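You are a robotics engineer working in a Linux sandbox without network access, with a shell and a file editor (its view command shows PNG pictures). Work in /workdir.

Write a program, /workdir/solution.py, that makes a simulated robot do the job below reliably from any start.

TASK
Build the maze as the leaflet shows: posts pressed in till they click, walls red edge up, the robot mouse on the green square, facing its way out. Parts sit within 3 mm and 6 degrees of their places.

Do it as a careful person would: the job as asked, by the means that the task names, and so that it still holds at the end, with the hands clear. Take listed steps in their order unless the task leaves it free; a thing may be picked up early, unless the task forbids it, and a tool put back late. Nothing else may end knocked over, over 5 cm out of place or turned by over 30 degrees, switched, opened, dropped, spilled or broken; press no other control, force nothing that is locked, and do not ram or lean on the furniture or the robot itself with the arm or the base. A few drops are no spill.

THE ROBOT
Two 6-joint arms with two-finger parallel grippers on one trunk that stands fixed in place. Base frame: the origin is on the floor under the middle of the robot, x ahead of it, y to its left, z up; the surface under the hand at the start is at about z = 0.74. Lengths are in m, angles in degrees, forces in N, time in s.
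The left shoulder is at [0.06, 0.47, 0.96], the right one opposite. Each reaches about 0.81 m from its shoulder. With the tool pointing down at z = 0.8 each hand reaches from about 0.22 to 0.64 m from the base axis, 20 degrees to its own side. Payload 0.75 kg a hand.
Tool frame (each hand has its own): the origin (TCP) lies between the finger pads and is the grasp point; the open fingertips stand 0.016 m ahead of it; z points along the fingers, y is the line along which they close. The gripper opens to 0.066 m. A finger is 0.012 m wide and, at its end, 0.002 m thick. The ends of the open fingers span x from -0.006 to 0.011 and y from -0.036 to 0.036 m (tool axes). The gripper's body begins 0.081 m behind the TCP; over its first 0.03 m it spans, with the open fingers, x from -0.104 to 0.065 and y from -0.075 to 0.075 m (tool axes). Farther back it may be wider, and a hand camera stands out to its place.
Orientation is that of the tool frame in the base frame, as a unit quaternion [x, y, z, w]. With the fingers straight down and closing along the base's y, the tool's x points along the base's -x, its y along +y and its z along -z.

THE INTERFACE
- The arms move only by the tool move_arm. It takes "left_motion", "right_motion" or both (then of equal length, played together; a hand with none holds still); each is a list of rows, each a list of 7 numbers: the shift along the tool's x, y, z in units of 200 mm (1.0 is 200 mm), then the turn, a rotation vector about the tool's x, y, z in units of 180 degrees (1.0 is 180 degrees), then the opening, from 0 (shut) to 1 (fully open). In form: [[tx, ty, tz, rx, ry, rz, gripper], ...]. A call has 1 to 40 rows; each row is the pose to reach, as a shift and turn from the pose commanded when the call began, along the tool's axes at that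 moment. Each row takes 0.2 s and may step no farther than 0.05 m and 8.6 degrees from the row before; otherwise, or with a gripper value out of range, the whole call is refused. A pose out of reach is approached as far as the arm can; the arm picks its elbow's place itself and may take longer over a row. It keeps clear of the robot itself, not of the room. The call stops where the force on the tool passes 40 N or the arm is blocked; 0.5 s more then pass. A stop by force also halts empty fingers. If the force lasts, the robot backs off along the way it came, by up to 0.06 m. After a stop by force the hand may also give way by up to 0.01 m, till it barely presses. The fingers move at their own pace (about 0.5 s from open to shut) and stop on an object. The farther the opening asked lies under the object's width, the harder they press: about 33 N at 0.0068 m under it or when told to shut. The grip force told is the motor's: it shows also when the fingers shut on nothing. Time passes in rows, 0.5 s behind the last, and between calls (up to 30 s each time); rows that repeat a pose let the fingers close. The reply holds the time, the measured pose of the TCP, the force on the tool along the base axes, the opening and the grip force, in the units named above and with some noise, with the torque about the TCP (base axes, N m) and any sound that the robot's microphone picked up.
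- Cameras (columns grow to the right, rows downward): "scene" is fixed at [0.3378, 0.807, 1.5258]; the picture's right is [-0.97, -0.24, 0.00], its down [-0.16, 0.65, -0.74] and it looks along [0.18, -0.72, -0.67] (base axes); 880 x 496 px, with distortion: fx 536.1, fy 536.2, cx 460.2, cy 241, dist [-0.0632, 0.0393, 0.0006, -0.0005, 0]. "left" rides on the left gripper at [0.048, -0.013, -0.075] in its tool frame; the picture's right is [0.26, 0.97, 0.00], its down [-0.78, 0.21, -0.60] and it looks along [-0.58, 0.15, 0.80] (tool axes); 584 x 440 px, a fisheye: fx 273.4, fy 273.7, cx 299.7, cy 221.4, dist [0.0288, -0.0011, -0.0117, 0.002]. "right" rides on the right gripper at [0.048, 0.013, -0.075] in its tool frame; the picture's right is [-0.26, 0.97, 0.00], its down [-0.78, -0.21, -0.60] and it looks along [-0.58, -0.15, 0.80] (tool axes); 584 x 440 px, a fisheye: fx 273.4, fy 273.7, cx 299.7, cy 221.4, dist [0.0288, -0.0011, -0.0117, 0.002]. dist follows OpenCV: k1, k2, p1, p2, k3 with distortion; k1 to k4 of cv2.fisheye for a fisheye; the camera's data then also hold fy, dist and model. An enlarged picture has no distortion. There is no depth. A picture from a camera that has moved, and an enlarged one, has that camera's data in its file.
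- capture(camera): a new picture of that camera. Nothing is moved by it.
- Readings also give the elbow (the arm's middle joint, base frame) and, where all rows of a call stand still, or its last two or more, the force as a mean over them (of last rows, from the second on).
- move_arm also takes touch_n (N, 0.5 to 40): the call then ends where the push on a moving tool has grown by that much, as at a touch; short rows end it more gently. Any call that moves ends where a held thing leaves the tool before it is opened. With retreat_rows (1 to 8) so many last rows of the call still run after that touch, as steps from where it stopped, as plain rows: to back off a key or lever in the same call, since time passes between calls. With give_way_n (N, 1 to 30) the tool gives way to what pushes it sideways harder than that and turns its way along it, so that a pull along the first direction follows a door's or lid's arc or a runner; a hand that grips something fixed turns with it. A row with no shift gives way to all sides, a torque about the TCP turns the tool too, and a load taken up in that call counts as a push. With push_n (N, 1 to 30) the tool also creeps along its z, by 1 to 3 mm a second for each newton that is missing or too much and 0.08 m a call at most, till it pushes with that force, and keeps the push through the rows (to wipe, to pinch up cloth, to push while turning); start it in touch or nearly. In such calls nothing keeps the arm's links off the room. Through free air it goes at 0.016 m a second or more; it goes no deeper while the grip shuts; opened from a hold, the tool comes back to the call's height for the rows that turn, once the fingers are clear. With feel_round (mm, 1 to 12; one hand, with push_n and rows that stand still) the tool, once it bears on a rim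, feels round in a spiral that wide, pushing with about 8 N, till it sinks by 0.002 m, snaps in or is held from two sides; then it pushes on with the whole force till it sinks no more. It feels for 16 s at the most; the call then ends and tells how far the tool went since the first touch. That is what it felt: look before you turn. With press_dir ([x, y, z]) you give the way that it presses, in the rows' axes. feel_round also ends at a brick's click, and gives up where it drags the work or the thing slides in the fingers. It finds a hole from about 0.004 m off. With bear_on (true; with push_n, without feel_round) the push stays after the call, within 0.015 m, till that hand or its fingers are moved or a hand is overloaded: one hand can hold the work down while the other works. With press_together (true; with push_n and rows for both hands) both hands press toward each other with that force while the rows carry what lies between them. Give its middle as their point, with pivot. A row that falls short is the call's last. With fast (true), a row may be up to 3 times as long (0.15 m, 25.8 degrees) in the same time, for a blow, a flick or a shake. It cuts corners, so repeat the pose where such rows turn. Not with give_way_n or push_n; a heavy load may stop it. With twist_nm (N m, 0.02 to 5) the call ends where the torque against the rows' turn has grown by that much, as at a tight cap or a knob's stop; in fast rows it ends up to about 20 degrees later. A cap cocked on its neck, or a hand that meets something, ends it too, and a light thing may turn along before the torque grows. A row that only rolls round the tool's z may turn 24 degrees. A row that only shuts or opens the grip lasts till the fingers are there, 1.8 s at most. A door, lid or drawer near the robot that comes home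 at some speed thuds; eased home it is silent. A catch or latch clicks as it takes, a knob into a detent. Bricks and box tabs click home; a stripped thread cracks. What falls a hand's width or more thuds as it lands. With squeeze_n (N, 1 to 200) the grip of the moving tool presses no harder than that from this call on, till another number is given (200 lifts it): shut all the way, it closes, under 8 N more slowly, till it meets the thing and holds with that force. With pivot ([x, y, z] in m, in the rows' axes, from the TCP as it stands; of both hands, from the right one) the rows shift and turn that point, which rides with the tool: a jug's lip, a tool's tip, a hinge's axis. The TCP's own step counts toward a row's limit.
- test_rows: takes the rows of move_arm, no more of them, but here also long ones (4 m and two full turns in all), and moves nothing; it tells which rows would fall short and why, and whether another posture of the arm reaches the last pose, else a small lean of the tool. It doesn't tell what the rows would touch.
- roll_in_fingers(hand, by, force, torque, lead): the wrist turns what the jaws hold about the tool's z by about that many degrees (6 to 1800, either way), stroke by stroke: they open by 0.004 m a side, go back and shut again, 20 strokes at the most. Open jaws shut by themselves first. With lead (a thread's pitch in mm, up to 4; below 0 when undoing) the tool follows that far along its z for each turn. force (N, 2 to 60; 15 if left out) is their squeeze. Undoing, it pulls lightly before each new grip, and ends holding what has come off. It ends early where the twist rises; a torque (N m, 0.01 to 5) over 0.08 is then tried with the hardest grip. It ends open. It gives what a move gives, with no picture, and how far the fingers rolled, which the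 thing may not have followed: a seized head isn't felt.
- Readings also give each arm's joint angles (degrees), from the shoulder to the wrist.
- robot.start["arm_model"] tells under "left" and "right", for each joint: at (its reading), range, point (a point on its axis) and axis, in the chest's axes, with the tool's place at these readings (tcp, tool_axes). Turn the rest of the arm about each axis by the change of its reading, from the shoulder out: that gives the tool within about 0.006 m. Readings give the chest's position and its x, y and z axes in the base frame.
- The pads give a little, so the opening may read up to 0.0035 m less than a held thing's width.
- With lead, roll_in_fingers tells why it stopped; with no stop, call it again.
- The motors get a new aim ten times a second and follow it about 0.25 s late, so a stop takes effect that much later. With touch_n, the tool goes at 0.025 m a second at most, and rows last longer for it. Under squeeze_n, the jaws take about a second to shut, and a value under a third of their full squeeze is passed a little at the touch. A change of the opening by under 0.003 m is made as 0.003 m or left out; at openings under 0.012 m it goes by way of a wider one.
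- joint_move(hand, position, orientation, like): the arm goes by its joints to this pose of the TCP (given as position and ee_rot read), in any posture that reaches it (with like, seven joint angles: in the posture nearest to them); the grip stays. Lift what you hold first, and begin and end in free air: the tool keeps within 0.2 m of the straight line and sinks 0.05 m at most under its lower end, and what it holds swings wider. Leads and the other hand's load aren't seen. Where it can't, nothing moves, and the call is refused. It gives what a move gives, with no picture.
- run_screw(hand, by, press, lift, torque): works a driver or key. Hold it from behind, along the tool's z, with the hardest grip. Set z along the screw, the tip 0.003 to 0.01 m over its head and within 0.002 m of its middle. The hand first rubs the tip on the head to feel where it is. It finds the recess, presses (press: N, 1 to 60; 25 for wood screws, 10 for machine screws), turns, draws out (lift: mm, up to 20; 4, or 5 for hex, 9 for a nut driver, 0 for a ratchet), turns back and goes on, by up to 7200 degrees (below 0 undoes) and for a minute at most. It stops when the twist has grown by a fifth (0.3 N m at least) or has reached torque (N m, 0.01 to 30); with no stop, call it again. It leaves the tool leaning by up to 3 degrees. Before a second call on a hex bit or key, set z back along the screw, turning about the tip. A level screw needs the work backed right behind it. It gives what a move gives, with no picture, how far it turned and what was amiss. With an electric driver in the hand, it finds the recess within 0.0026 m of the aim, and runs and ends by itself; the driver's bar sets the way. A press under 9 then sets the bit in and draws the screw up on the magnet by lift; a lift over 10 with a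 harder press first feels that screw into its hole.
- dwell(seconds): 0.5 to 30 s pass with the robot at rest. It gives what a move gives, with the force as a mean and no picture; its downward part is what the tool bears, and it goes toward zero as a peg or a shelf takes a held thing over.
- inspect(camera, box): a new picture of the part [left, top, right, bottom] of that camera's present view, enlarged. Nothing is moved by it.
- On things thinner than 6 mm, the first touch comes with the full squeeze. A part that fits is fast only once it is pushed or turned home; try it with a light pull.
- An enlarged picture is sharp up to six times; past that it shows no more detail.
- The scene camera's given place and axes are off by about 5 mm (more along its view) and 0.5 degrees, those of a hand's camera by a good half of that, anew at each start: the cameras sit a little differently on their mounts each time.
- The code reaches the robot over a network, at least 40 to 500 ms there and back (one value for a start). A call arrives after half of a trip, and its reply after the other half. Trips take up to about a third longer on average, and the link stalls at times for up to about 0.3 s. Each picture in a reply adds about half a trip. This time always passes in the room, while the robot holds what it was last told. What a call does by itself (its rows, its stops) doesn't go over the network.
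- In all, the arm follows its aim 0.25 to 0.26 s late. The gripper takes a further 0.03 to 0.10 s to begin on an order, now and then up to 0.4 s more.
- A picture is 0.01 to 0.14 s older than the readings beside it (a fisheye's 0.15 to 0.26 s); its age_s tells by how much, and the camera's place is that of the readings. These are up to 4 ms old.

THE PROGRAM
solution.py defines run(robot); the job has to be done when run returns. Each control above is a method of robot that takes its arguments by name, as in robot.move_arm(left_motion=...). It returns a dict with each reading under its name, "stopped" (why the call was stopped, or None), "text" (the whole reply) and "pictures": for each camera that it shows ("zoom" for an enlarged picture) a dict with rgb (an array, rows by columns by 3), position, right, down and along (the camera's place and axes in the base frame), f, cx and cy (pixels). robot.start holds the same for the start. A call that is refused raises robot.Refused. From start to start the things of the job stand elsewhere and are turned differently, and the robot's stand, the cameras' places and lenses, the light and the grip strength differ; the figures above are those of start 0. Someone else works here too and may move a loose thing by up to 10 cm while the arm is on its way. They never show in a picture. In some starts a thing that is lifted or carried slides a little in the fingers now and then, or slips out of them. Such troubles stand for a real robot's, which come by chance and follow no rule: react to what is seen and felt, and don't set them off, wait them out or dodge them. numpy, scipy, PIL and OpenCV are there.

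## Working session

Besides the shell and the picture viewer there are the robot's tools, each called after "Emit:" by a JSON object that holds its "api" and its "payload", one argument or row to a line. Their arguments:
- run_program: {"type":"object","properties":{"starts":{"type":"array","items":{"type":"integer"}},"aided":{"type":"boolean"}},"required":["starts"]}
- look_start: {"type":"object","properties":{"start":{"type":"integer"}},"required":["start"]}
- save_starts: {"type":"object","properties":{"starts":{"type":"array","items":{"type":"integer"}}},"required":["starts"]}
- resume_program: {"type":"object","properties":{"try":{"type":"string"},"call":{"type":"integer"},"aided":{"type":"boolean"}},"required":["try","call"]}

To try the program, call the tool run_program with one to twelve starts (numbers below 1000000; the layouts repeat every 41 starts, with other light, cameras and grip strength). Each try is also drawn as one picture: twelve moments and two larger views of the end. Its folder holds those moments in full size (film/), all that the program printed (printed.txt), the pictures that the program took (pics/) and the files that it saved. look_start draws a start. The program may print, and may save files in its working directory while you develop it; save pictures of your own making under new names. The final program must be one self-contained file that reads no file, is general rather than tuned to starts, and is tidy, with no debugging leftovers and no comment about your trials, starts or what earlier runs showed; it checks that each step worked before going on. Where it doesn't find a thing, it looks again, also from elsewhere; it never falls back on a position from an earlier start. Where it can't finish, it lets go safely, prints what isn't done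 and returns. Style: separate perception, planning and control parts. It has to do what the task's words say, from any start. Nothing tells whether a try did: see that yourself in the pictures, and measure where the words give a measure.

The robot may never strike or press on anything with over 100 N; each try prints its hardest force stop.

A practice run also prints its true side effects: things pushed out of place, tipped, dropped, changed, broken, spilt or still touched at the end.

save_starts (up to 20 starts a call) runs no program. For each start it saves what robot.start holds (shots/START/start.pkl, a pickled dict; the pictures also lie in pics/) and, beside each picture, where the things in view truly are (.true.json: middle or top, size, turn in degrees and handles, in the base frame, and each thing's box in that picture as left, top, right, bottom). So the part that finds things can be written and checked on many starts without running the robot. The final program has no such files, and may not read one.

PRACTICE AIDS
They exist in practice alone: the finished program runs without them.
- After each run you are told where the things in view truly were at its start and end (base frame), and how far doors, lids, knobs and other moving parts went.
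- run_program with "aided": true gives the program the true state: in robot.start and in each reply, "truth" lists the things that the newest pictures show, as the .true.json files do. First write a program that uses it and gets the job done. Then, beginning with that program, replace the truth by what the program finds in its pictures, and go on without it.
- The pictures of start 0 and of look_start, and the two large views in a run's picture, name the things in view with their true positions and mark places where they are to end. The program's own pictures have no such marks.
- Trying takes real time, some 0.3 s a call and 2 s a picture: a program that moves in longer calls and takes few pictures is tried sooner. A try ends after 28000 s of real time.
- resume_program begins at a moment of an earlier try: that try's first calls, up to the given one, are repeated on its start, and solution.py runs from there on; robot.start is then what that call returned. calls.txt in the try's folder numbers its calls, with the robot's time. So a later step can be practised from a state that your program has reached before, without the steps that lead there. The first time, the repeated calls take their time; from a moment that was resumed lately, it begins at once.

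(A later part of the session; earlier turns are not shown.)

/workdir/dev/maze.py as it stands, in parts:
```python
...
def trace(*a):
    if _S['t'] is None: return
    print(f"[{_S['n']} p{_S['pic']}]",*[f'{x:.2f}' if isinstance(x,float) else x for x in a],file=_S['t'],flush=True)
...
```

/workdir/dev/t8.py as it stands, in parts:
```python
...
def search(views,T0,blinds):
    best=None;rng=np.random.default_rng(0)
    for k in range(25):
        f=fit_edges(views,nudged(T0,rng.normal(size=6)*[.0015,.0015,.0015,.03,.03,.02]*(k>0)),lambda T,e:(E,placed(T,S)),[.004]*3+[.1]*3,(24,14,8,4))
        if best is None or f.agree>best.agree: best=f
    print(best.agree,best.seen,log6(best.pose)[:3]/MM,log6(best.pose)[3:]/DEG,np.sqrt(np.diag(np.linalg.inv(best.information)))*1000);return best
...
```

```bash
cd /workdir; cat src/40_plan.py
```

```text
# ----------------------------------------------------------------------------
# Planning
# ----------------------------------------------------------------------------

RELAY_COST, HANDOVER_COST = 5.0, 9.0
GAP = 7 * MM
HOVER = 40 * MM
SKEWS = (0, 10, -10, 20, -20, 30, -30, 38, -38)


class Shape:
    """The room that a hand takes up, in its tool frame."""

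    def __init__(self, side):
        tip, root = box((-2.5, 9), (0, 2.5), (16, 17)), box((-33, 35), (6.5, 28), (-58, -57))
        finger = np.where(np.arange(8)[:, None] % 2, tip.corners, root.corners)
        blocks = [(finger * [1, s, 1], s, (7, 2, 15)) for s in (1, -1)]
        blocks += [(slab(profile, ys), 0, counts) for profile, ys, counts in (
            ([(-22, -104), (-22, -72), (22, -104), (22, -72)], (-75, 75), (3, 9, 2)),
            ([(42, -82), (55, -69), (54, -94), (66, -81)], (-13 * side - 11, -13 * side + 11), (3, 3, 3)),
            ([(-111, -114), (-99, -91), (-50, -146), (-36, -122)], (-24, 24), (6, 4, 3)),
            ([(-35, -230), (-35, -104), (35, -230), (35, -104)], (-40, 40), (3, 3, 5)))]
        skins = [skin(corners, counts) for corners, _, counts in blocks]
        self.blocks = [(Solid(corners), s) for corners, s, _ in blocks]
        self.points = np.vstack(skins)
        self.sides = np.concatenate([np.full(len(points), block[1]) for points, block in zip(skins, blocks)])
        self.margins = np.clip(0.05 * (PINCH[2] - self.points[:, 2]), 0, 6 * MM)

    def solids(self, tool, opening):
        return [solid.at(tool @ pose(side * opening / 2 * EY)) for solid, side in self.blocks]

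    def clearance(self, tools, openings, solids, limit=16 * MM):
        """For each pose of the tool, how far the hand keeps from the solids."""
        spread = np.multiply.outer(np.broadcast_to(openings, len(tools)) / 2, self.sides)
        points = self.points @ tools[:, :3, :3].transpose(0, 2, 1) + tools[:, None, :3, 3]
        points += spread[..., None] * tools[:, None, :3, 1]
        gaps = distances(points.reshape(-1, 3), solids, limit).reshape(len(tools), len(self.points))
        return (gaps - self.margins).min(1)


class Place:
    """Where a part may be put.

    The part meets its seat when it is still entry above T.  Each stop is a
    pose, seen from T, in which it may be let go, with the cost of doing so.
    """

    def __init__(self, T, entry=0.0, stops=()):
        self.pose, self.entry = T, entry
        self.stops = stops or [(np.eye(4), 0.0)]


def tilted(height, tilt, pivot):
    """A part raised by some millimetres and tilted by some degrees about a point on its axis."""
    return pose((height + pivot) * MM * EZ, rot(np.array(tilt) * DEG)) @ pose(-pivot * MM * EZ)


def hole(point, kind):
    """A peg slides in by itself once it is in the hole, a round one even if it leans."""
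    stops = [(pose(1.5 * MM * EZ), 0.0), (pose(4 * MM * EZ), 1.5)]
    if kind is BEACON:
        stops += [(tilted(5.5, angle * EY, -7), 2 + (angle / 5) ** 2) for angle in (-10, -7, -4, 0, 4, 7, 10)]
    return Place(pose(point), kind.peg, stops)


def slots(T):
    """A wall slides home by itself, so it may be let go early, even a little tilted."""
    stops = [(pose(height * MM * EZ), height / 30) for height in (0, 10, 20, 28)]
    stops += [(tilted(31, angle * EX, 6), 1.5 + (angle / 6) ** 2) for angle in (-12, -10, -7, -4, 4, 7, 10, 12)]
    return Place(T, HEIGHT, stops)


class Options:
    """The cheapest way found so far to use each of a number of grasps."""

    def __init__(self, count):
        self.costs = np.full(count, np.inf)
        self.tools, self.parts = np.zeros((count, 4, 4)), np.zeros((count, 4, 4))
        self.openings = np.zeros(count)

    def consider(self, hand, solids, T, tools, openings, costs):
        """Weigh these poses of the tool, for a part at T."""
        index = np.flatnonzero(costs < self.costs)
        costs = costs[index] + effort(hand, tools[index], pose(HOVER * EZ) @ tools[index])
        index, costs = index[costs < self.costs[index]], costs[costs < self.costs[index]]
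        costs = costs + crowding(hand.shape.clearance(tools[index], openings[index], solids))
        index, costs = index[costs < self.costs[index]], costs[costs < self.costs[index]]
        self.costs[index], self.parts[index] = costs, T
        self.tools[index], self.openings[index] = tools[index], openings[index]


def beyond(excess, scale):
    return (np.maximum(excess, 0) / scale) ** 2


def strain(hand, q):
    """How bad a posture is: near the end of a joint's range, or with a straight wrist."""
    lift, elbow, roll, bend, spin = np.degrees(q[..., 1:]).T
    fine = ((q > hand.low) & (q < hand.high)).all(-1) & (lift < 68.3) & (bend > 18) & (elbow < 150)
    cost = (beyond(lift - 50, 10) + beyond(lift - 64.5, 1) + beyond(40 - bend, 12) + beyond(bend - 105, 10)
            + (roll / 140) ** 4 + (spin / 150) ** 4)
    return np.where(fine, cost, np.inf)


def effort(hand, tools, approaches):
    """The strain of going from each approach to its pose of the tool."""
    if not len(tools):
        return np.zeros(0)
    q, before = hand.model.inverse(tools), hand.model.inverse(approaches)
    smooth = (np.abs(q - before) < 35 * DEG).all(1)
    return np.where(smooth, np.maximum(strain(hand, q), strain(hand, before)), np.inf)


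def crowding(gaps):
    return np.where(gaps > 1.5 * MM, beyond(6 * MM - gaps, 2.5 * MM), np.inf)


def sight(tools):
    """A hand's camera sees a thing and its seat best when the hand leans forward a little."""
    lean = np.degrees(np.arctan2(-tools[:, 2, 0], -tools[:, 2, 2]))
    return beyond(15 - lean, 25) + beyond(lean - 35, 25)


def ways_to_take(hand, kind, T, solids, skews=(0,)):
    """How the hand can pick up a part at T.

    A part that is free turns into the grip, so the hand may come askew.  One
    that lies is pinched a little above its middle, to keep off the floor.
    """
    options, lying = Options(len(kind.grasps)), abs(T[2, 2]) < 0.8
    solids = solids + placed(T, kind.solids)
    turns = [(axis, angle) for angle in skews for axis in range(1 + bool(angle))]
    gaps = (GAP, 4 * MM) if tilt_of(T) > 10 * DEG else (GAP,)
    for (axis, angle), twin, gap in itertools.product(turns, kind.twins, gaps):
        tools = T @ twin @ kind.grasps
        pinches = tools[:, :3, 3] + tools[:, :3, :3] @ PINCH + 2 * MM * lying * EZ
        about = unit(np.cross(tools[:, :3, 1], EZ)) if axis else np.tile(EZ, (len(tools), 1))
        tools[:, :3, :3] = Rotation.from_rotvec(about * angle * DEG).as_matrix() @ tools[:, :3, :3]
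        tools[:, :3, 3] = pinches - tools[:, :3, :3] @ PINCH
        slant = abs(np.sin(angle * DEG))
        openings = np.minimum(kind.widths + 2 * gap + (16 if lying else 36) * MM * slant, FULL_OPENING)
        fine = (tools[:, 2, 2] < -0.3) & (lying * axis * slant * kind.widths < 6 * MM)
        costs = np.where(fine, kind.risks + 0.5 * sight(tools) + (angle / 11) ** 2, np.inf)
        options.consider(hand, solids, T @ twin, tools, openings, costs)
    return options


def ways_to_put(hand, kind, place, solids, grasps, widths):
    """How the hand can put the part down, for each of the grasps."""
    options = Options(len(grasps))
    for (stop, cost), twin in itertools.product(place.stops, kind.twins):
        T = place.pose @ twin @ stop
        tools = T @ grasps
        costs = np.where(tools[:, 2, 2] < -0.3, cost + sight(tools), np.inf)
        options.consider(hand, solids, T, tools, widths + 10 * MM, costs)
    return options


class Route:
    """The ways to get a part of some kind to its goal.

    No hand reaches both sides of the table, and few grasps suit both ends of
    a way, so the part may be set down at a relay or handed over in the air.
    """

    def __init__(self, hands, kind, goal, relays, meetings, solids):
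        self.hands, self.kind, self.solids, self.meetings = hands, kind, solids, meetings
        self.places = [goal] + relays
        puts = {hand: np.array([ways_to_put(hand, kind, place, solids, kind.grasps, kind.widths).costs
                                for place in self.places]) for hand in hands}
        takes = {hand: np.array([ways_to_take(hand, kind, place.pose, solids).costs for place in relays])
                 for hand in hands if relays}
        self.onward, self.attempts = np.r_[0, [np.inf] * len(relays)], np.zeros(len(self.places))
        for _ in range(3):
            self.values = {hand: (puts[hand] + self.onward[:, None]).min(0) for hand in hands}
            if relays:
                self.onward[1:] = RELAY_COST + np.min([takes[hand] + self.values[hand] for hand in hands], axis=(0, 2))

    def pick(self, choices):
        """The best of the choices, each a hand and its options: its cost, its number and the grasp's."""
        ranks = [(options.costs + self.values[hand], n) for n, (hand, options) in enumerate(choices)]
        best = min((costs.min(), n, costs.argmin()) for costs, n in ranks)
        if best[0] < 2 * HANDOVER_COST:
            return best
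        trials = sorted((cost, n, k) for n, (_, options) in enumerate(choices)
                        for k, cost in enumerate(options.costs) if np.isfinite(cost))
        for depth, count in ((1, 200), (2, 12)):
            for cost, n, k in trials[::max(1, len(trials) // count)]:
                cost += self.handover(choices[n][0], self.kind.grasps[k], self.kind.widths[k], depth, best[0] - cost)[0]
                best = min(best, (cost, n, k))
            if np.isfinite(best[0]):
                break
        return best

    def put(self, hand, grasp, width):
        """The best place for a part that is held: cost, place, the part's pose and the opening.

        Each attempt makes a place dearer, so that a way that fails is not tried for ever.
        """
        ways = [ways_to_put(hand, self.kind, place, self.solids, grasp[None], np.array([width]))
                for place in self.places]
        costs = np.array([way.costs[0] for way in ways]) + self.onward + self.attempts ** 2
        n = costs.argmin()
        self.attempts[n] += 1
        return costs[n], self.places[n], ways[n].parts[0], ways[n].openings[0]

    def handover(self, giver, grasp, width, depth, limit):
        """The best handover under a limit: cost, the part's pose, the taker's grasp and its width."""
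        kind, taker, best = self.kind, giver.other, (np.inf, None, None, None)
        grasps = (kind.twins[:, None] @ kind.grasps).reshape(-1, 4, 4)
        widths = np.tile(kind.widths, len(kind.twins))
        costs = np.tile(kind.risks + (self.values[taker] if depth == 1 else 0), len(kind.twins))
        index = np.flatnonzero((costs + HANDOVER_COST < limit) & (grasps[:, :3, 2] @ grasp[:3, 2] < 0.45))
        if not len(index):
            return best
        held = giver.shape.solids(grasp, width + 2 * GAP)
        costs = costs[index] + crowding(taker.shape.clearance(grasps[index], widths[index] + 2 * GAP, held))
        costs += crowding(taker.shape.clearance(grasps[index], widths[index] + 2 * GAP, kind.solids) + 2 * MM)
        back = pose(-HOVER * EZ)
        poses = self.meetings @ pose(-kind.middle)
        giving = effort(giver, poses @ grasp, poses @ grasp @ back)
        poses, giving = poses[np.isfinite(giving)], giving[np.isfinite(giving)]
        order = costs.argsort()[:np.isfinite(costs).sum()]
        for n in order[:12] if depth == 1 else order[::max(1, len(order) // 25)]:
            new, cost = grasps[index[n]], costs[n] + HANDOVER_COST
            limit = min(limit, best[0])
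            if cost + giving.min(initial=np.inf) >= limit:
                break
            if depth > 1:
                cost += self.handover(taker, new, widths[index[n]], depth - 1, limit - cost)[0]
            totals = cost + giving + effort(taker, poses @ new, poses @ new @ back)
            near = totals.argsort()[:min(30, (totals < limit).sum())]
            for hand, tools in ((giver, poses[near] @ grasp), (taker, poses[near] @ new)):
                totals[near] += crowding(hand.shape.clearance(tools, FULL_OPENING, self.solids, 40 * MM) - 25 * MM)
            if len(near) and totals[near].min() < limit:
                best = (totals[near].min(), poses[near[totals[near].argmin()]], new, widths[index[n]])
        return best


def meeting_poses(points):
    turns = Rotation.random(700, random_state=1).as_matrix()
    return np.array([pose(point, turn) for point in points for turn in turns])


def fingertip_poses(point, leans, rolls):
    """Poses of the tool with the shut fingertips on the point."""
    tools = np.array([tool_pose((0, 0, 0), heading * DEG, lean * DEG, roll * DEG)
                      for heading in range(-120, 121, 15) for lean in leans for roll in rolls])
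    tools[:, :3, 3] = point - tools[:, :3, :3] @ FINGERTIP
    return tools


def touching(hand, tools, solids):
    """The cost of each of these poses for a shut hand."""
    costs = effort(hand, tools, pose(HOVER * EZ) @ tools)
    index = np.flatnonzero(np.isfinite(costs))
    costs[index] += crowding(hand.shape.clearance(pose(5 * MM * EZ) @ tools[index], 0.0, solids))
    return costs


def way_to_press(hands, point, solids):
    """The hand, and its pose with the shut fingertips on the point."""
    tools = fingertip_poses(point, range(10, 61, 5), [0])
    costs = np.array([touching(hand, tools, solids) + sight(tools) for hand in hands])
    n, k = np.unravel_index(costs.argmin(), costs.shape)
    if not np.isfinite(costs[n, k]):
        raise Trouble("no hand can press there")
    return hands[n], tools[k]


def top_of(kind, T):
    """The point of a part's surface that lies above its middle."""
    column = apply(T, kind.middle) + np.outer(np.arange(50, -5, -0.5) * MM, EZ)
    return column[(distances(column, [kind.hull.at(T)], 1 * MM) <= 0).argmax()]


def way_to_drag(hands, kind, T, solids):
    """How to drag a part by its top to where it can be picked up: cost, hand, its pose and the shift."""
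    standing = [solid for solid in solids if solid.high[2] > 1 * MM]
    points, tools = apply(T, kind.points), fingertip_poses(top_of(kind, T), range(0, 61, 10), (-20, 0, 20))
    room, best = distances(points, standing, 30 * MM).min(), (np.inf, None, None, None)
    for angle in np.arange(0, 360, 20) * DEG:
        costs = np.array([touching(hand, tools, solids) for hand in hands])
        for length in np.arange(10, 81, 10) * MM:
            shift = length * rot(angle * EZ)[0]
            gap = distances(points + shift, standing, 30 * MM).min()
            if gap < min(room, 2 * MM) - 1.5 * MM:
                break
            ends = np.array([touching(hand, pose(shift) @ tools, solids) for hand in hands])
            costs = np.maximum(costs, ends)
            cost = costs.min() + length / (40 * MM) + beyond(10 * MM - gap, 5 * MM)
            if cost < best[0]:
                takes = [ways_to_take(hand, kind, pose(shift) @ T, solids, (0, 20, -20)) for hand in hands]
                cost += min(50 + 3 * ends.min() - length / (10 * MM), *(options.costs.min() for options in takes))
            if cost < best[0]:
                n, k = np.unravel_index(costs.argmin(), costs.shape)
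                best = (cost, hands[n], tools[k], shift)
    return best


def way_to_see(hand, point, distance, solids, eyes):
    """A posture in which the hand's camera looks down on the point, and not from where the eyes were."""
    headings = np.arange(-180, 180, 15) * DEG
    tools = np.array([tool_pose((0, 0, 0), angle, lean * DEG) for angle in headings for lean in range(-10, 51, 10)])
    rays = tools[:, :3, :3] @ rot(-12 * DEG * EY)[:, 2]
    tools[:, :3, 3] = point - distance * rays - tools[:, :3, :3] @ hand.model.mount[:3, 3]
    q = hand.model.inverse(tools)
    costs = np.nan_to_num(strain(hand, q) + 0.3 * np.abs(q - hand.q).sum(1), nan=np.inf, posinf=np.inf)
    costs += 8 * (1 + rays[:, 2]) + crowding(hand.shape.clearance(tools, FULL_OPENING, solids, 30 * MM) - 15 * MM)
    costs += 8 * hidden(point - distance * rays, point + 3 * MM * EZ, solids)
    for eye in eyes:
        costs += 10 * np.exp(-(np.linalg.norm(rays - unit(point - eye), axis=1) / 0.45) ** 2)
    return q[costs.argmin()] if np.isfinite(costs.min()) else None


def straight_way(hand, start, goal, level):
    """Joint positions that keep the tool on a straight line, but not below a level."""
    def bent(q, point):
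        for _ in range(4):
            T, J = hand.model.forward(q)
            A = J[:3, :3]
            q = q + np.r_[np.linalg.solve(A.T @ A + 1e-4 * np.eye(3), A.T @ (point - T[:3, 3])), 0, 0, 0]
        return q

    a, b = hand.model.tool(start), hand.model.tool(goal)
    count = 2 + int(max(apart(a, b)[0] / 0.045, np.abs(goal - start).max() / (12 * DEG)))
    points = np.linspace(a[:3, 3], b[:3, 3], count)
    way = [bent(q, np.r_[x, y, max(z, level)]) for q, (x, y, z) in zip(np.linspace(start, goal, count), points)]
    return way[int(a[2, 3] >= level):count - int(b[2, 3] >= level)] + [goal]


def way_there(hand, goal, solids, load):
    """The lowest way to the goal on which the hand and its load keep clear of everything."""
    best = (-np.inf, None)
    pace = np.array([1.5, 1.5, 2, 4, 4, 6]) * DEG
    for via, level in itertools.product(([], [hand.home]), np.array([0, 60, 80, 95, 110, 130, 160, 200]) * MM):
        stations = [hand.q] + via + [goal]
        way = [q for a, b in zip(stations, stations[1:]) for q in straight_way(hand, a, b, level)]
        path = [np.linspace(a, b, 2 + int(np.abs((b - a) / pace).max())) for a, b in zip([hand.q] + way, way)]
        tools = np.array([hand.model.tool(q) for q in np.vstack(path)])
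        gaps = hand.shape.clearance(tools, hand.opening, solids, 30 * MM)
        if load is not None:
            points = load @ tools[:, :3, :3].transpose(0, 2, 1) + tools[:, None, :3, 3]
            gaps = np.minimum(gaps, distances(points.reshape(-1, 3), solids, 30 * MM).reshape(len(tools), -1).min(1))
        covered = np.r_[0, np.cumsum(np.linalg.norm(np.diff(tools[:, :3, 3], axis=0), axis=1))]
        needed = np.minimum(gaps[0] + 0.2 * covered, gaps[-1] + 0.2 * (covered[-1] - covered)) - 2 * MM
        spare = (gaps - np.minimum(needed, 20 * MM)).min()
        if spare > best[0]:
            best = (spare, way)
        if spare >= 0:
            break
    trace('  way', hand.name, level / MM, len(via), best[0] / MM, len(best[1]))  # dbg
    if best[0] < -8 * MM:
        raise Trouble(f"the {hand.name} hand has no free way")
    return best[1]
```

View /workdir/pics/sheet.png

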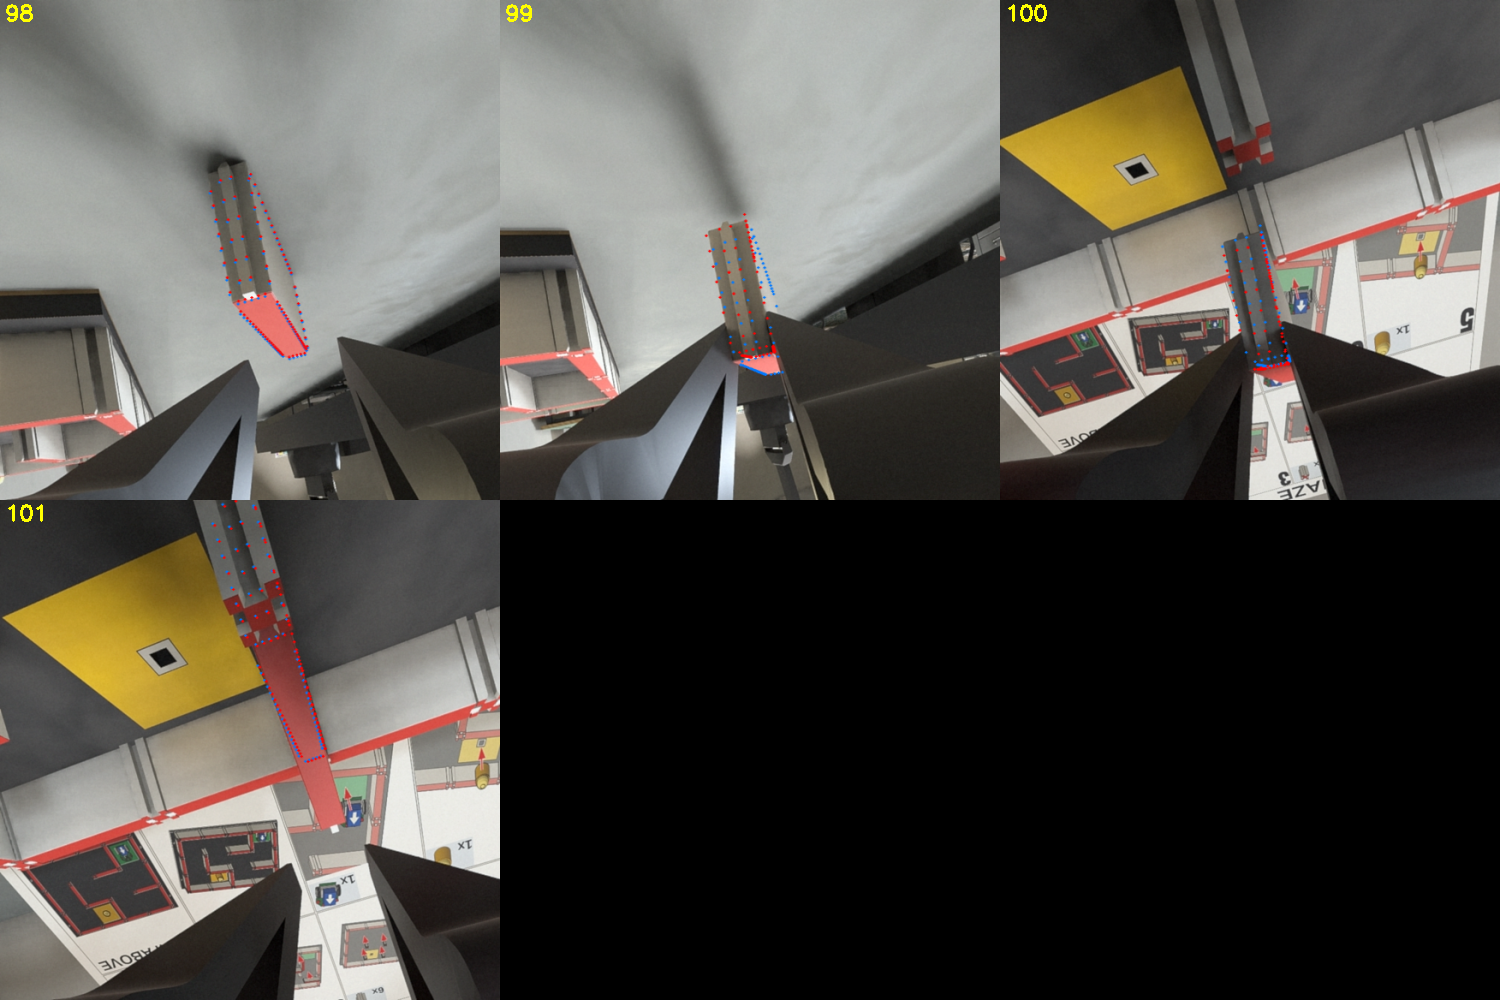

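```bash
cd /workdir; cat src/10_kit.py; cat src/30_arm.py
```

```text
# ----------------------------------------------------------------------------
# The kit and its leaflet
# ----------------------------------------------------------------------------

PITCH = 90 * MM
HEIGHT = 40 * MM
TABLE = -12 * MM

# Grid points are (column, row) as in the leaflet's view from above.  Within a
# step the far places come first, since the hands reach over the near ones.
POST_HOLES = [(3, 2), (2, 2), (3, 1), (1, 2), (2, 1), (1, 1)]
WALL_LINES = [((0, 2), (1, 2)), ((1, 1), (2, 1)), ((1, 0), (1, 1)),
              ((2, 2), (2, 3)), ((2, 2), (3, 2)), ((3, 1), (3, 2))]
GREEN_CELL = (0.5, 0.5)
GOLD_CELL = (2.5, 2.5)

RED, GREEN = (1, -1, 0), (-1, 1, 0)
ANY = (0, 0, 0)
WHITE, BLACK, GOLD, BLUE = (0, 0.3, 0.7), (-0.3, -0.7, -0.3), (0.5, 0.5, -1), (-1, 0, 1)


def grid(column, row, z=0.0):
    return np.array([(row - 1.5) * PITCH, (2 - column) * PITCH, z])


def wall_place(a, b):
    return upright((grid(*a) + grid(*b)) / 2, 0 if a[0] == b[0] else 90 * DEG)


def line(a, b, inward, colour, count):
    """Edge samples, one a row: point, direction, way into the face, colour."""
    a, b = np.array(a, float), np.array(b, float)
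    points = a + np.outer((np.arange(count) + 0.5) / count, b - a)
    return np.hstack([points, np.tile(np.r_[unit(b - a), inward, colour], (count, 1))])


def rectangle(centre, hx, hy, colour, nx, ny, side=1):
    c, rows = np.array(centre, float), []
    for s in (-1, 1):
        rows.append(line(c + [-0.85 * hx, s * hy, 0], c + [0.85 * hx, s * hy, 0], -s * side * EY, colour, nx))
        rows.append(line(c + [s * hx, -0.85 * hy, 0], c + [s * hx, 0.85 * hy, 0], -s * side * EX, colour, ny))
    return np.vstack(rows)


def moved(T, edges):
    R = T[:3, :3].T
    return np.hstack([apply(T, edges[:, :3]), edges[:, 3:6] @ R, edges[:, 6:9] @ R, edges[:, 9:]])


def post_top(count):
    ribs = [rectangle((a * 5.1 * MM, b * 5.1 * MM, HEIGHT), 1.9 * MM, 1.9 * MM, RED, count, count)
            for a in (-1, 1) for b in (-1, 1)]
    return np.vstack(ribs + [rectangle((0, 0, HEIGHT), 3.3 * MM, 3.3 * MM, RED, count, count)])


def crease(a, b, count):
    """Samples of an edge without a known colour, between points in millimetres."""
    return line(np.array(a) * MM, np.array(b) * MM, 0 * EX, ANY, count)


def repeated(rows, times):
    """The edges and their copies, turned evenly about the vertical."""
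    return np.vstack([moved(upright((0, 0, 0), 2 * np.pi * k / times), np.vstack(rows)) for k in range(times)])


def socket(centre):
    c = centre + 0.1 * MM * EZ
    return np.vstack([rectangle(c, 6.6 * MM, 6.6 * MM, WHITE, 4, 4),
                      rectangle(c, 3.6 * MM, 3.6 * MM, WHITE, 3, 3, side=-1)])


RIM_POSTS = [(i, j) for i in range(5) for j in range(4) if (i, j) not in POST_HOLES]
RIM_WALLS = ([((i, j), (i, j + 1)) for i in (0, 4) for j in range(3)]
             + [((i, j), (i + 1, j)) for j in (0, 3) for i in range(4)])


def board_edges():
    rows = [socket(grid(*hole)) for hole in POST_HOLES + [GOLD_CELL]]
    rows += [moved(pose(grid(*point)), post_top(1)) for point in RIM_POSTS]
    for ends in RIM_WALLS:
        T = wall_place(*ends)
        rows.append(moved(T, rectangle((0, 0, HEIGHT), 40 * MM, 5.9 * MM, RED, 12, 0)))
        s = -np.sign(T[:3, 1] @ T[:3, 3])
        rows.append(moved(T, line((-34 * MM, s * 6 * MM, 0), (34 * MM, s * 6 * MM, 0), EZ, WHITE, 8)))
    for cell, colour in ((GREEN_CELL, GREEN), (GOLD_CELL, GOLD)):
        rows.append(rectangle(grid(*cell, 0.1 * MM), 33 * MM, 33 * MM, colour, 12, 12))
    return np.vstack(rows)


def patch(centre, length, width):
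    """Points all over a level rectangle, from millimetres."""
    shares = np.linspace(-0.45, 0.45, 25)
    return (np.array(list(itertools.product(length * shares, width * shares[::3], [0]))) + centre) * MM


BOARD_EDGES = board_edges()
BOARD_PATTERN = [(RED, np.vstack([apply(wall_place(*ends), patch((0, 0, 40), 90, 12)) for ends in RIM_WALLS])),
                 (GREEN, grid(*GREEN_CELL) + patch((0, 0, 0), 66, 66))]
RIM_SOLIDS = ([box((x - 6, x + 6), (-186, 186), (0, 40)) for x in (-135, 135)]
              + [box((-141, 141), (y - 6, y + 6), (0, 40)) for y in (-180, 180)])

PEG_EDGES = repeated([crease((3.45, 3.45, -7), (3.45, 3.45, 0), 5), crease((3.45, -3, -7.5), (3.45, 3, -7.5), 4),
                      crease((2.45, -2, -9), (2.45, 2, -9), 3)], 4)
PEG_SOLID = Solid(np.vstack([box((-3.45, 3.45), (-3.45, 3.45), (-7.5, 0)).corners,
                             box((-2.45, 2.45), (-2.45, 2.45), (-9, 0)).corners]))
POST_EDGES = np.vstack([post_top(3), PEG_EDGES, repeated(
    [crease((7, 7, 1), (7, 7, 39), 20)]
    + [crease((7, y, 1), (7, y, 37), 10) for y in (-2.1, 2.1)]
    + [crease((7, y * 2.6, 0), (7, y * 6.6, 0), 4) for y in (-1, 1)], 4)])
POST_SOLIDS = ([box((a * 2.1, a * 7), (b * 2.1, b * 7), (0, 38)) for a in (-1, 1) for b in (-1, 1)]
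               + [box((-3.45, 3.45), (-3.45, 3.45), (0, 40)), PEG_SOLID])
WALL_EDGES = np.vstack([rectangle((0, 0, HEIGHT), 37.5 * MM, 5.9 * MM, RED, 20, 5), repeated(
    [crease((-35, 6, 0), (35, 6, 0), 16)]
    + [crease((x, 6, 3), (x, 6, 39), 8) for x in (-37.5, 37.5)]
    + [crease((41, y, 3), (41, y, 39), 6) for y in (-1.6, 1.6)], 2)])
WALL_SOLIDS = [box((-37.5, 37.5), (-6, 6), (0, 40)), box((-41, 41), (-1.6, 1.6), (0, 40))]


def ring(radius, z, count):
    """Samples of a level circle, in millimetres."""
    return repeated([crease((radius, -1, z), (radius, 1, z), 1)], count)


def outline(corners, z, colour, spacing):
    """Samples of a level, anticlockwise polygon of one colour, in millimetres."""
    corners = np.array([(x, y, z) for x, y in corners]) * MM
    return np.vstack([line(a, b, unit(np.cross(EZ, b - a)), colour, int(np.linalg.norm(b - a) / (spacing * MM)))
                      for a, b in zip(corners, np.roll(corners, -1, 0))])


def mirrored(half):
    return half + [(x, -y) for x, y in half[::-1] if y]


class Contour:
    """The outline of a rounded solid, which depends on where the eye is."""

    def __init__(self, solid, colour):
        hull, rows, planes = ConvexHull(solid.corners), [], []
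        for face, neighbours in enumerate(hull.neighbors):
            for corner, other in enumerate(neighbours):
                a, b = hull.points[np.delete(hull.simplices[face], corner)]
                if face < other and not np.allclose(*hull.equations[[face, other]]):
                    count = 1 + int(np.linalg.norm(b - a) / (2 * MM))
                    rows.append(line(a, b, unit(hull.points.mean(0) - a), colour, count))
                    planes += [hull.equations[[face, other]]] * count
        self.rows, self.planes = np.vstack(rows), np.array(planes)

    def edges(self, eye):
        facing = self.planes @ np.r_[eye, 1] > 0
        return self.rows[facing[:, 0] != facing[:, 1]]


BEACON_SOLIDS = [turned((12, 0), (12, 30)), turned((3.45, 0), (3.45, -7), (2.5, -8.7), (1, -9.5)),
                 turned((10, 30), (10, 36), (8.6, 41), (5, 44.6), (1, 45.9))]
BEACON_EDGES = np.vstack([ring(12, 0, 36), ring(12, 30, 36), ring(10, 30, 24)])
BEACON_CONTOURS = [Contour(solid, ANY) for solid in BEACON_SOLIDS]

AXLES = [pose((-11 * MM, 0, 10.8 * MM), rot(angle * DEG * EX)) for angle in (90, -90)]
WHEELS = [turned((10.2, 14.5), (11.1, 15.6), (11.1, 19.3), (10.2, 20.4)).at(axle) for axle in AXLES]
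BATTERY = bevelled([(-23, 6.8), (-9.9, 9.9), (16.9, 31.4)], 0.9)
MOUSE_PLATE = mirrored([(-25, -14.5), (1, -14.5), (7, -19), (17, -19), (28, -10)])
MOUSE_SOLIDS = WHEELS + [BATTERY, box((-21, -2), (-13.5, 13.5), (5, 17)), box((-25, 1), (-14.5, 14.5), (2.3, 5)),
                         box((9, 24), (-15, 15), (5, 9)), box((18, 22), (-2, 2), (0, 3)),
                         Solid(np.array([(x, y, z) for x, y in MOUSE_PLATE[1:-1] for z in (2.3, 5)]) * MM)]
MOUSE_EDGES = np.vstack([outline(mirrored([(-19.1, -2.6), (-9.5, -2.6), (-9.5, -7.5), (3.1, 0)]), 31.8, (1, 0.5, 0), 1.5)]
                        + [outline(MOUSE_PLATE, z, GREEN, 6) for z in (2.3, 5)]
                        + [moved(axle, ring(7.1, 20.5, 16)) for axle in AXLES])
MOUSE_CONTOURS = [Contour(BATTERY, BLUE)] + [Contour(wheel, BLACK) for wheel in WHEELS]

# The fingers pinch with their very tips, at this point of the tool frame.
PINCH = np.array([3.2, 0, 15.5]) * MM
FINGERTIP = np.array([9, 0, 17]) * MM


class Kind:
    """A sort of part: its looks, its shape and where it can be pinched.

    Its frame lies in the middle of its body's underside.  The pattern is what
    it shows from above.  Each pinch is x and z, the hand's heading and roll,
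    the width and how risky it is, in millimetres and degrees.
    """

    def __init__(self, name, count, creases, contours, solids, turns, pattern, pinches):
        self.name, self.count, self.solids, self.pattern = name, count, solids, pattern
        self.creases, self.contours = creases, contours
        self.glimpse = {RED: 0.2, BLUE: -0.1, GOLD: -1}[pattern[0][0]]
        self.twins = np.array([upright((0, 0, 0), 2 * np.pi * k / turns) for k in range(turns)])
        points = np.vstack([solid.corners for solid in solids] + [creases[:, :3]])
        self.points = points[np.unique(np.round(points / (4 * MM)), axis=0, return_index=True)[1]]
        self.hull, self.middle = Solid(points), (points.min(0) + points.max(0)) / 2
        depth = -min(solid.low[2] for solid in solids)
        self.pegged = depth > 1 * MM
        self.peg = depth * self.pegged
        leans = np.arange(-180, 180, 5) * DEG
        self.grasps = np.array([tool_pose((x * MM, 0, z * MM), heading * DEG, lean, roll * DEG) @ pose(-PINCH)
                                for x, z, heading, roll, _, _ in pinches for lean in leans])
        self.widths, self.risks = np.repeat(np.array(pinches)[:, 4:] * [MM, 1], len(leans), axis=0).T

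    def like(self, T, other):
        """Of the poses that look the same as T, the one nearest to the other."""
        return min(T @ self.twins, key=lambda twin: apart(twin, other)[1])

    def between(self, A, B):
        """The distance between the middles of two such parts."""
        return np.linalg.norm(apply(A, self.middle) - apply(B, self.middle))

    def edges(self, eye):
        """The edges as seen from the eye; a red top has no colour from below."""
        edges = np.vstack([self.creases] + [contour.edges(eye) for contour in self.contours])
        if eye[2] < HEIGHT + 0.15 * np.linalg.norm(eye):
            edges[(edges[:, 9:] == RED).all(1), 9:] = ANY
        return edges


POST = Kind("post", 6, POST_EDGES, [], POST_SOLIDS, 4, [(RED, patch((0, 0, 40), 12, 12))],
            [(0, z, heading, 0, width, risk + more) for heading, width, risk in ((0, 14, 0), (45, 19.8, 9))
             for z, more in ((30, 0), (20, 0.5), (8, 1))])
WALL = Kind("wall", 6, WALL_EDGES, [], WALL_SOLIDS, 2, [(RED, patch((0, 0, 40), 75, 12))],
            [(x, z, 0, 0, 12, (x / 31) ** 2) for x in (-31, -16, 0, 16, 31) for z in (31, 24)]
            + [(x, 9, 0, 0, 12, 3) for x in (-25, 0, 25)]
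            + [(x, 20, 0, 90, 40, (x / 25) ** 2) for x in (-28, -14, 0, 14, 28)])
BEACON = Kind("beacon", 1, BEACON_EDGES, BEACON_CONTOURS, BEACON_SOLIDS, 24, [(GOLD, patch((0, 0, 14), 20, 20))],
              [(0, z, 0, 0, 24, 0) for z in (8, 12, 16, 26)] + [(0, 34, 0, 0, 20, 1)])
MOUSE = Kind("mouse", 1, MOUSE_EDGES, MOUSE_CONTOURS, MOUSE_SOLIDS, 1, [(BLUE, patch((-8, 0, 26), 30, 20))],
             [(x, 27, heading, 0, 20, 0) for heading in (0, 180) for x in (-7, 0)]
             + [(-8, 25, heading, 0, 30, 0.5) for heading in (90, 270)]
             + [(x, z, heading, 0, width, 4) for heading in (0, 180) for x, z, width in ((-11, 9, 41), (12, 5, 38))])
KINDS = [POST, WALL, BEACON, MOUSE]


# ----------------------------------------------------------------------------
# Arm model: kinematics, calibrated against the board
# ----------------------------------------------------------------------------

JOINTS = [0, 1, 3, 4, 5, 6]


class Chain:
    """Kinematics of one arm in the base frame, by its motors' readings."""

    def __init__(self, model, chest):
        self.rest = np.radians(model["at"])[JOINTS]
        self.points = apply(chest, np.array(model["point"])[JOINTS])
        self.axes = unit(np.array(model["axis"])[JOINTS] @ chest[:3, :3].T)
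        self.tool = chest @ pose(model["tcp"], orthonormal(model["tool_axes"]))
        self.low, self.high = np.radians(model["range"])[JOINTS].T

    def forward(self, q):
        """The tool's pose and its Jacobian."""
        T, axes, points = np.eye(4), [], []
        for axis, point, angle in zip(self.axes, self.points, q - self.rest):
            axes.append(T[:3, :3] @ axis)
            points.append(apply(T, point))
            R = rot(axis * angle)
            T = T @ pose(point - R @ point, R)
        T = T @ self.tool
        return T, np.vstack([np.cross(axes, T[:3, 3] - points).T, np.transpose(axes)])

    def inverse(self, poses):
        """Joint angles for an array of tool poses, elbow up; NaN where out of reach."""
        shoulder, elbow, wrist = self.points[[1, 2, 4]]
        upper, fore = np.linalg.norm(elbow - shoulder), np.linalg.norm(wrist - elbow)
        reach = poses[:, :3, 3] - np.linalg.norm(self.tool[:3, 3] - wrist) * poses[:, :3, 2] - shoulder
        length = np.linalg.norm(reach, axis=1)
        slope = np.arccos(reach[:, 2] / length)
        with np.errstate(invalid="ignore"):
            lift = slope - np.arccos((length ** 2 + upper ** 2 - fore ** 2) / (2 * length * upper))
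            pitch = slope + np.arccos((length ** 2 + fore ** 2 - upper ** 2) / (2 * length * fore))
        swing = np.arctan2(reach[:, 1], reach[:, 0])
        lift -= self.rest[2] - np.arccos(unit(elbow - shoulder) @ unit(wrist - elbow))
        R = Rotation.from_euler("ZY", np.nan_to_num(np.c_[swing, pitch])).as_matrix().transpose(0, 2, 1) @ poses[:, :3, :3]
        hand = np.sign(self.axes[0, 2])
        return np.c_[hand * swing, lift, pitch - lift, hand * np.arctan2(R[:, 1, 2], R[:, 0, 2]),
                     np.arccos(np.clip(R[:, 2, 2], -1, 1)), hand * np.arctan2(R[:, 2, 1], -R[:, 2, 0])]

    def angles(self, T, near, precision):
        """Joint angles from a pose reading and the coarser joint readings."""
        q, weight = near.copy(), 1 / np.r_[[0.12 * MM] * 3, [precision] * 3]
        for _ in range(2):
            F, J = self.forward(q)
            A = np.vstack([J * weight[:, None], np.eye(6) / (0.1 * DEG)])
            q += np.linalg.lstsq(A, np.r_[gap6(T, F) * weight, (near - q) / (0.1 * DEG)], rcond=None)[0]
        return q


class Calibration:
    """Where the tool and its camera truly are in the board frame.

    The unknowns are the joints' offsets, the camera's seat on the hand and
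    the base's place in the board frame.
    """

    DOUBT = np.r_[np.array([1, 1, 1, 4, 4, 4]) * DEG, [4 * MM] * 3, [0.4 * DEG] * 3,
                  [50 * MM] * 3, 0.3 * DEG, 0.3 * DEG, 10 * DEG]
    PLAY = np.array([0.08, 0.04, 0.06, 0.1, 0.1, 0.1]) * DEG

    def __init__(self, chain, mount):
        self.chain, self.told_mount = chain, mount
        self.sightings = []
        self.restart(np.eye(4))

    def restart(self, base):
        self.first_base, self.values = base, np.zeros(18)
        self.sightings.clear()
        self._unpack()

    def _unpack(self):
        self.offsets = self.values[:6]
        self.mount = self.told_mount @ exp6(self.values[6:12])
        self.base = exp6(self.values[12:]) @ self.first_base
        self.local = np.zeros(6)

    def forward(self, q):
        T, J = self.chain.forward(q + self.offsets + self.local)
        return self.base @ T, np.kron(np.eye(2), self.base[:3, :3]) @ J

    def tool(self, q):
        return self.forward(q)[0]

    def inverse(self, poses):
        q = self.chain.inverse(inv(self.base) @ poses) - self.offsets - self.local
        return wrap(q)

    def camera(self, q):
        return self.tool(q) @ self.mount

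    def _camera_equations(self, q, fit):
        tool, J = self.forward(q)
        camera = tool @ self.mount
        lever = np.eye(6)
        lever[:3, 3:] = np.cross(np.eye(3), camera[:3, 3] - tool[:3, 3]).T
        about_origin = np.eye(6)
        about_origin[:3, 3:] = np.cross(np.eye(3), camera[:3, 3]).T
        joints = lever @ J
        noise = 4 * np.linalg.inv(fit.information + 1e-3 * np.eye(6)) + (joints * self.PLAY ** 2) @ joints.T
        slopes = np.hstack([joints, np.kron(np.eye(2), camera[:3, :3]), about_origin])
        return gap6(fit.pose, camera), slopes, np.linalg.inv(noise)

    def add(self, q, fit):
        """Take in a sighting of the board and solve for the unknowns anew."""
        self.sightings.append((q, fit))
        for _ in range(4 if len(self.sightings) < 10 else 1):
            self._unpack()
            A, b = np.diag(1 / self.DOUBT ** 2), -self.values / self.DOUBT ** 2
            for sighting in self.sightings:
                gap, slopes, weight = self._camera_equations(*sighting)
                weight = weight / (1 + gap @ weight @ gap / 60) if len(self.sightings) > 4 else weight
                A, b = A + slopes.T @ weight @ slopes, b + slopes.T @ weight @ gap
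            self.values = self.values + np.linalg.solve(A, b)
        self._unpack()
        gap, slopes, weight = self._camera_equations(q, fit)
        self.local = self.PLAY ** 2 * (slopes[:, :6].T @ weight @ gap)

    def solve(self, goal, q, low, high, lever=0.05):
        """Joint angles within bounds that come nearest to the goal, and the gap left."""
        weight = np.r_[1, 1, 1, [lever] * 3]
        q = np.clip(q, low, high)
        for _ in range(40):
            T, J = self.forward(q)
            gap = gap6(goal, T)
            J, free = J * weight[:, None], np.ones(6, bool)
            for _ in range(2):
                A = J * free
                step = np.linalg.solve(A.T @ A + 2e-6 * np.eye(6), A.T @ (gap * weight))
                free &= ~(((q <= low) & (step < 0)) | ((q >= high) & (step > 0)))
            if np.abs(step).max() < 1e-5:
                break
            q = np.clip(q + step * min(1, 0.4 / np.abs(step).max()), low, high)
        return q, gap
```

```bash
cd /workdir; cat dev/ov.py; cat > dev/s1.py <<'E'
# first-examine slips after a take, by kind
import glob,re,numpy as np,collections
np.set_printoptions(precision=2,suppress=True,linewidth=160)
D=collections.defaultdict(list)
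for f in sorted(glob.glob('runs/05[1-9]_*/trace.txt')):
    kind=None
    for l in open(f):
        m=re.search(r'== TAKE (\w+) .*\[([^\]]*)\] skew ([\d.]+)',l)
        if m: kind=(m[1],tuple(abs(float(x)) for x in m[2].split()));continue
        if 'clasp' in l and kind: w=float(l.split()[4]);kind=(kind[0],kind[1][0] if kind[0]=='wall' else 0,w)
        m=re.search(r'examine (\d+) (\d+) slip \[([^\]]*)\]',l)
        if m and kind:
            D[kind].append([int(m[1])/max(1,int(m[2]))]+[float(x) for x in m[3].split()]);kind=None
for k,v in sorted(D.items(),key=str):
    v=np.array(v);print(k,len(v),'share',np.percentile(v[:,0],[5,50]),'mean',v[:,1:].mean(0),'sd',v[:,1:].std(0),'max',np.abs(v[:,1:]).max(0))
E
python3 dev/s1.py; echo; for f in runs/05[1-9]_*/trace.txt; do grep -A1 " clasp " $f | grep draw ; done | sed 's/.*draw \[//; s/\].*\[/ /; s/\]//' | awk '{printf "%d\n", $3}' | sort -n | uniq -c
```

```text
import sys;sys.path.insert(0,'/workdir/dev')
from maze import *
import glob
def rundir(n): return sorted(glob.glob(f'/workdir/runs/{int(n):03d}_*'))[0]
def views_of(d,hands):
    "all hand views with calibrated pose"
    lg=loadlog(d);pf=picfiles(d);out=[];last=None
    n=sum(1 for x in lg if x[0] in('capture','inspect'));off=len(pf)-1-n;k=0
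    for name,kw,r in lg:
        if name in('capture','inspect'):
            k+=1;v=loadview(d,k+off);v.cam=kw['camera'];v.last=last
            if v.cam in hands:
                h=hands[v.cam];q=np.radians(last[f'{v.cam}_joint angles'])[JOINTS]
                q=h.chain.angles(v.told@inv(h.model.told_mount),q,0.03*DEG);v.pose=h.model.camera(q);v.tool=h.model.tool(q);v.q=q
            out.append(v)
        elif name!='keep' and 'left_position' in r: last=r
    return out
def poly(im,v,pts,col=(0,255,0),closed=True):
    uv=v.pixels(np.array(pts))[0];cv2.polylines(im,[np.round(uv*8).astype(np.int32)],closed,col,1,cv2.LINE_AA,3)
def img(v,g=0.7): return np.clip(255*(v.image/255)**g,0,255).astype(np.uint8)[:,:,::-1].copy()
def dots(im,v,pts,col=(0,255,0)):
    for u in v.pixels(np.array(pts))[0]: cv2.circle(im,tuple(int(x) for x in np.round(u*8)),8,col,-1,cv2.LINE_AA,3)
def save(ims,cols=3):
    H=max(i.shape[0] for i in ims);Wd=max(i.shape[1] for i in ims);ims=[np.pad(i,((0,H-i.shape[0]),(0,Wd-i.shape[1]),(0,0))) for i in ims]
    while len(ims)%cols: ims.append(ims[0]*0)
    cv2.imwrite('/workdir/pics/sheet.png',np.vstack([np.hstack(ims[j:j+cols]) for j in range(0,len(ims),cols)]))
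exec(open('/workdir/dev/util.py').read())
def crop(im,c,r,k): c=np.round(c).astype(int);p=np.pad(im,((r,r),(r,r),(0,0)));return cv2.resize(p[c[1]:c[1]+2*r,c[0]:c[0]+2*r],None,fx=k,fy=k,interpolation=cv2.INTER_CUBIC)
def overlay(v,T,E,S,centre,r=110,k=4,reach=3,g=0.7):
    c=np.round(v.pixels(np.array([centre]))[0][0]);im=crop(img(v,g),c,r,k);e=moved(T,E)
    vis=~v.covered(e[:,:3],placed(T,S));idx,pl,nr,n=find_edges(v,e,placed(T,S),reach)
    f=lambda u:tuple(int(x) for x in np.round(((u-c+r+0.5)*k-0.5)*8))
    for u in v.pixels(e[vis,:3])[0]: cv2.circle(im,f(u),12,(0,255,0),-1,cv2.LINE_AA,3)
    for u in pl: cv2.circle(im,f(u),10,(255,0,255),-1,cv2.LINE_AA,3)
    return im
('beacon', 0, 20.0) 5 share [0.82 0.85] mean [-0.5   0.16  1.92 -0.29 -0.9   0.1 ] sd [1.18 0.56 1.06 0.62 1.29 0.81] max [2.43 0.7  3.59 1.26 2.19 1.12]
('beacon', 0, 24.0) 17 share [0.71 0.77] mean [-0.19  0.52  1.01  0.31 -1.74  0.19] sd [1.09 0.74 0.89 0.77 0.92 1.3 ] max [2.11 2.58 2.63 2.13 2.96 4.38]
('mouse', 0, 20.0) 21 share [0.81 0.86] mean [ 0.75  0.1  -0.22  0.35 -0.07 -0.  ] sd [1.36 0.6  1.21 0.63 2.02 0.67] max [2.74 1.18 3.6  2.37 7.09 1.98]
('mouse', 0, 30.0) 3 share [0.76 0.8 ] mean [ 1.03 -2.21  0.47  4.74 -0.33 -3.5 ] sd [0.56 1.86 0.81 3.39 0.17 2.29] max [1.82 3.62 1.09 7.23 0.54 5.23]
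('mouse', 0, 41.0) 1 share [0.77 0.77] mean [-2.55 -0.8   3.73  7.05 -0.48 -5.86] sd [0. 0. 0. 0. 0. 0.] max [2.55 0.8  3.73 7.05 0.48 5.86]
('post', 0, 14.0) 143 share [0.77 0.84] mean [ 0.36  0.13  0.06  0.31 -0.36  0.13] sd [1.13 0.66 1.01 1.07 0.54 0.52] max [3.43 1.48 3.47 3.39 2.88 1.83]
('post', 0, 19.8) 31 share [0.8  0.88] mean [ 0.42  0.31 -0.45 -0.17 -0.43 -0.11] sd [0.58 0.76 0.62 0.56 0.9  0.54] max [1.63 2.21 2.04 1.59 4.7  1.35]
('wall', 0.0, 12.0) 66 share [0.8 0.9] mean [ 0.25 -0.04 -0.09 -0.02 -0.21 -0.03] sd [1.07 0.8  0.83 1.1  0.41 0.37] max [2.97 2.36 3.39 3.19 2.39 1.14]
('wall', 0.0, 40.0) 4 share [0.72 0.83] mean [  0.85 -10.23   1.72   1.14  -2.3   -0.85] sd [ 1.86 17.01  1.33  2.88  3.83  1.62] max [ 2.72 39.7   2.88  6.06  8.91  3.63]
('wall', 14.0, 40.0) 6 share [0.79 0.84] mean [ 0.04 -0.31  1.4   0.3  -0.   -0.11] sd [1.05 0.23 0.88 0.88 0.36 0.33] max [1.9  0.55 2.55 2.01 0.52 0.66]
('wall', 16.0, 12.0) 41 share [0.78 0.85] mean [-0.07 -0.07  0.51  0.05  0.22  0.07] sd [3.17 0.93 1.55 0.96 2.66 0.42] max [17.23  2.56  4.88  3.1  15.65  1.17]
('wall', 28.0, 40.0) 2 share [0.83 0.88] mean [ 1.05 -0.32  2.33 -0.09 -0.06  0.06] sd [0.22 0.08 0.28 0.66 0.06 0.17] max [1.27 0.41 2.6  0.74 0.11 0.23]
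('wall', 31.0, 12.0) 44 share [0.77 0.88] mean [-0.75 -0.2  -0.73  0.15 -0.53 -0.27] sd [2.75 1.05 6.54 1.21 3.76 0.94] max [13.2   3.43 42.75  4.03 22.7   3.73]

     13 0
     19 1
     52 2
     69 3
     35 4
     28 5
     44 6
     51 7
     44 8
     14 9
      8 10
      4 11
      2 12
      2 13
      1 15
```

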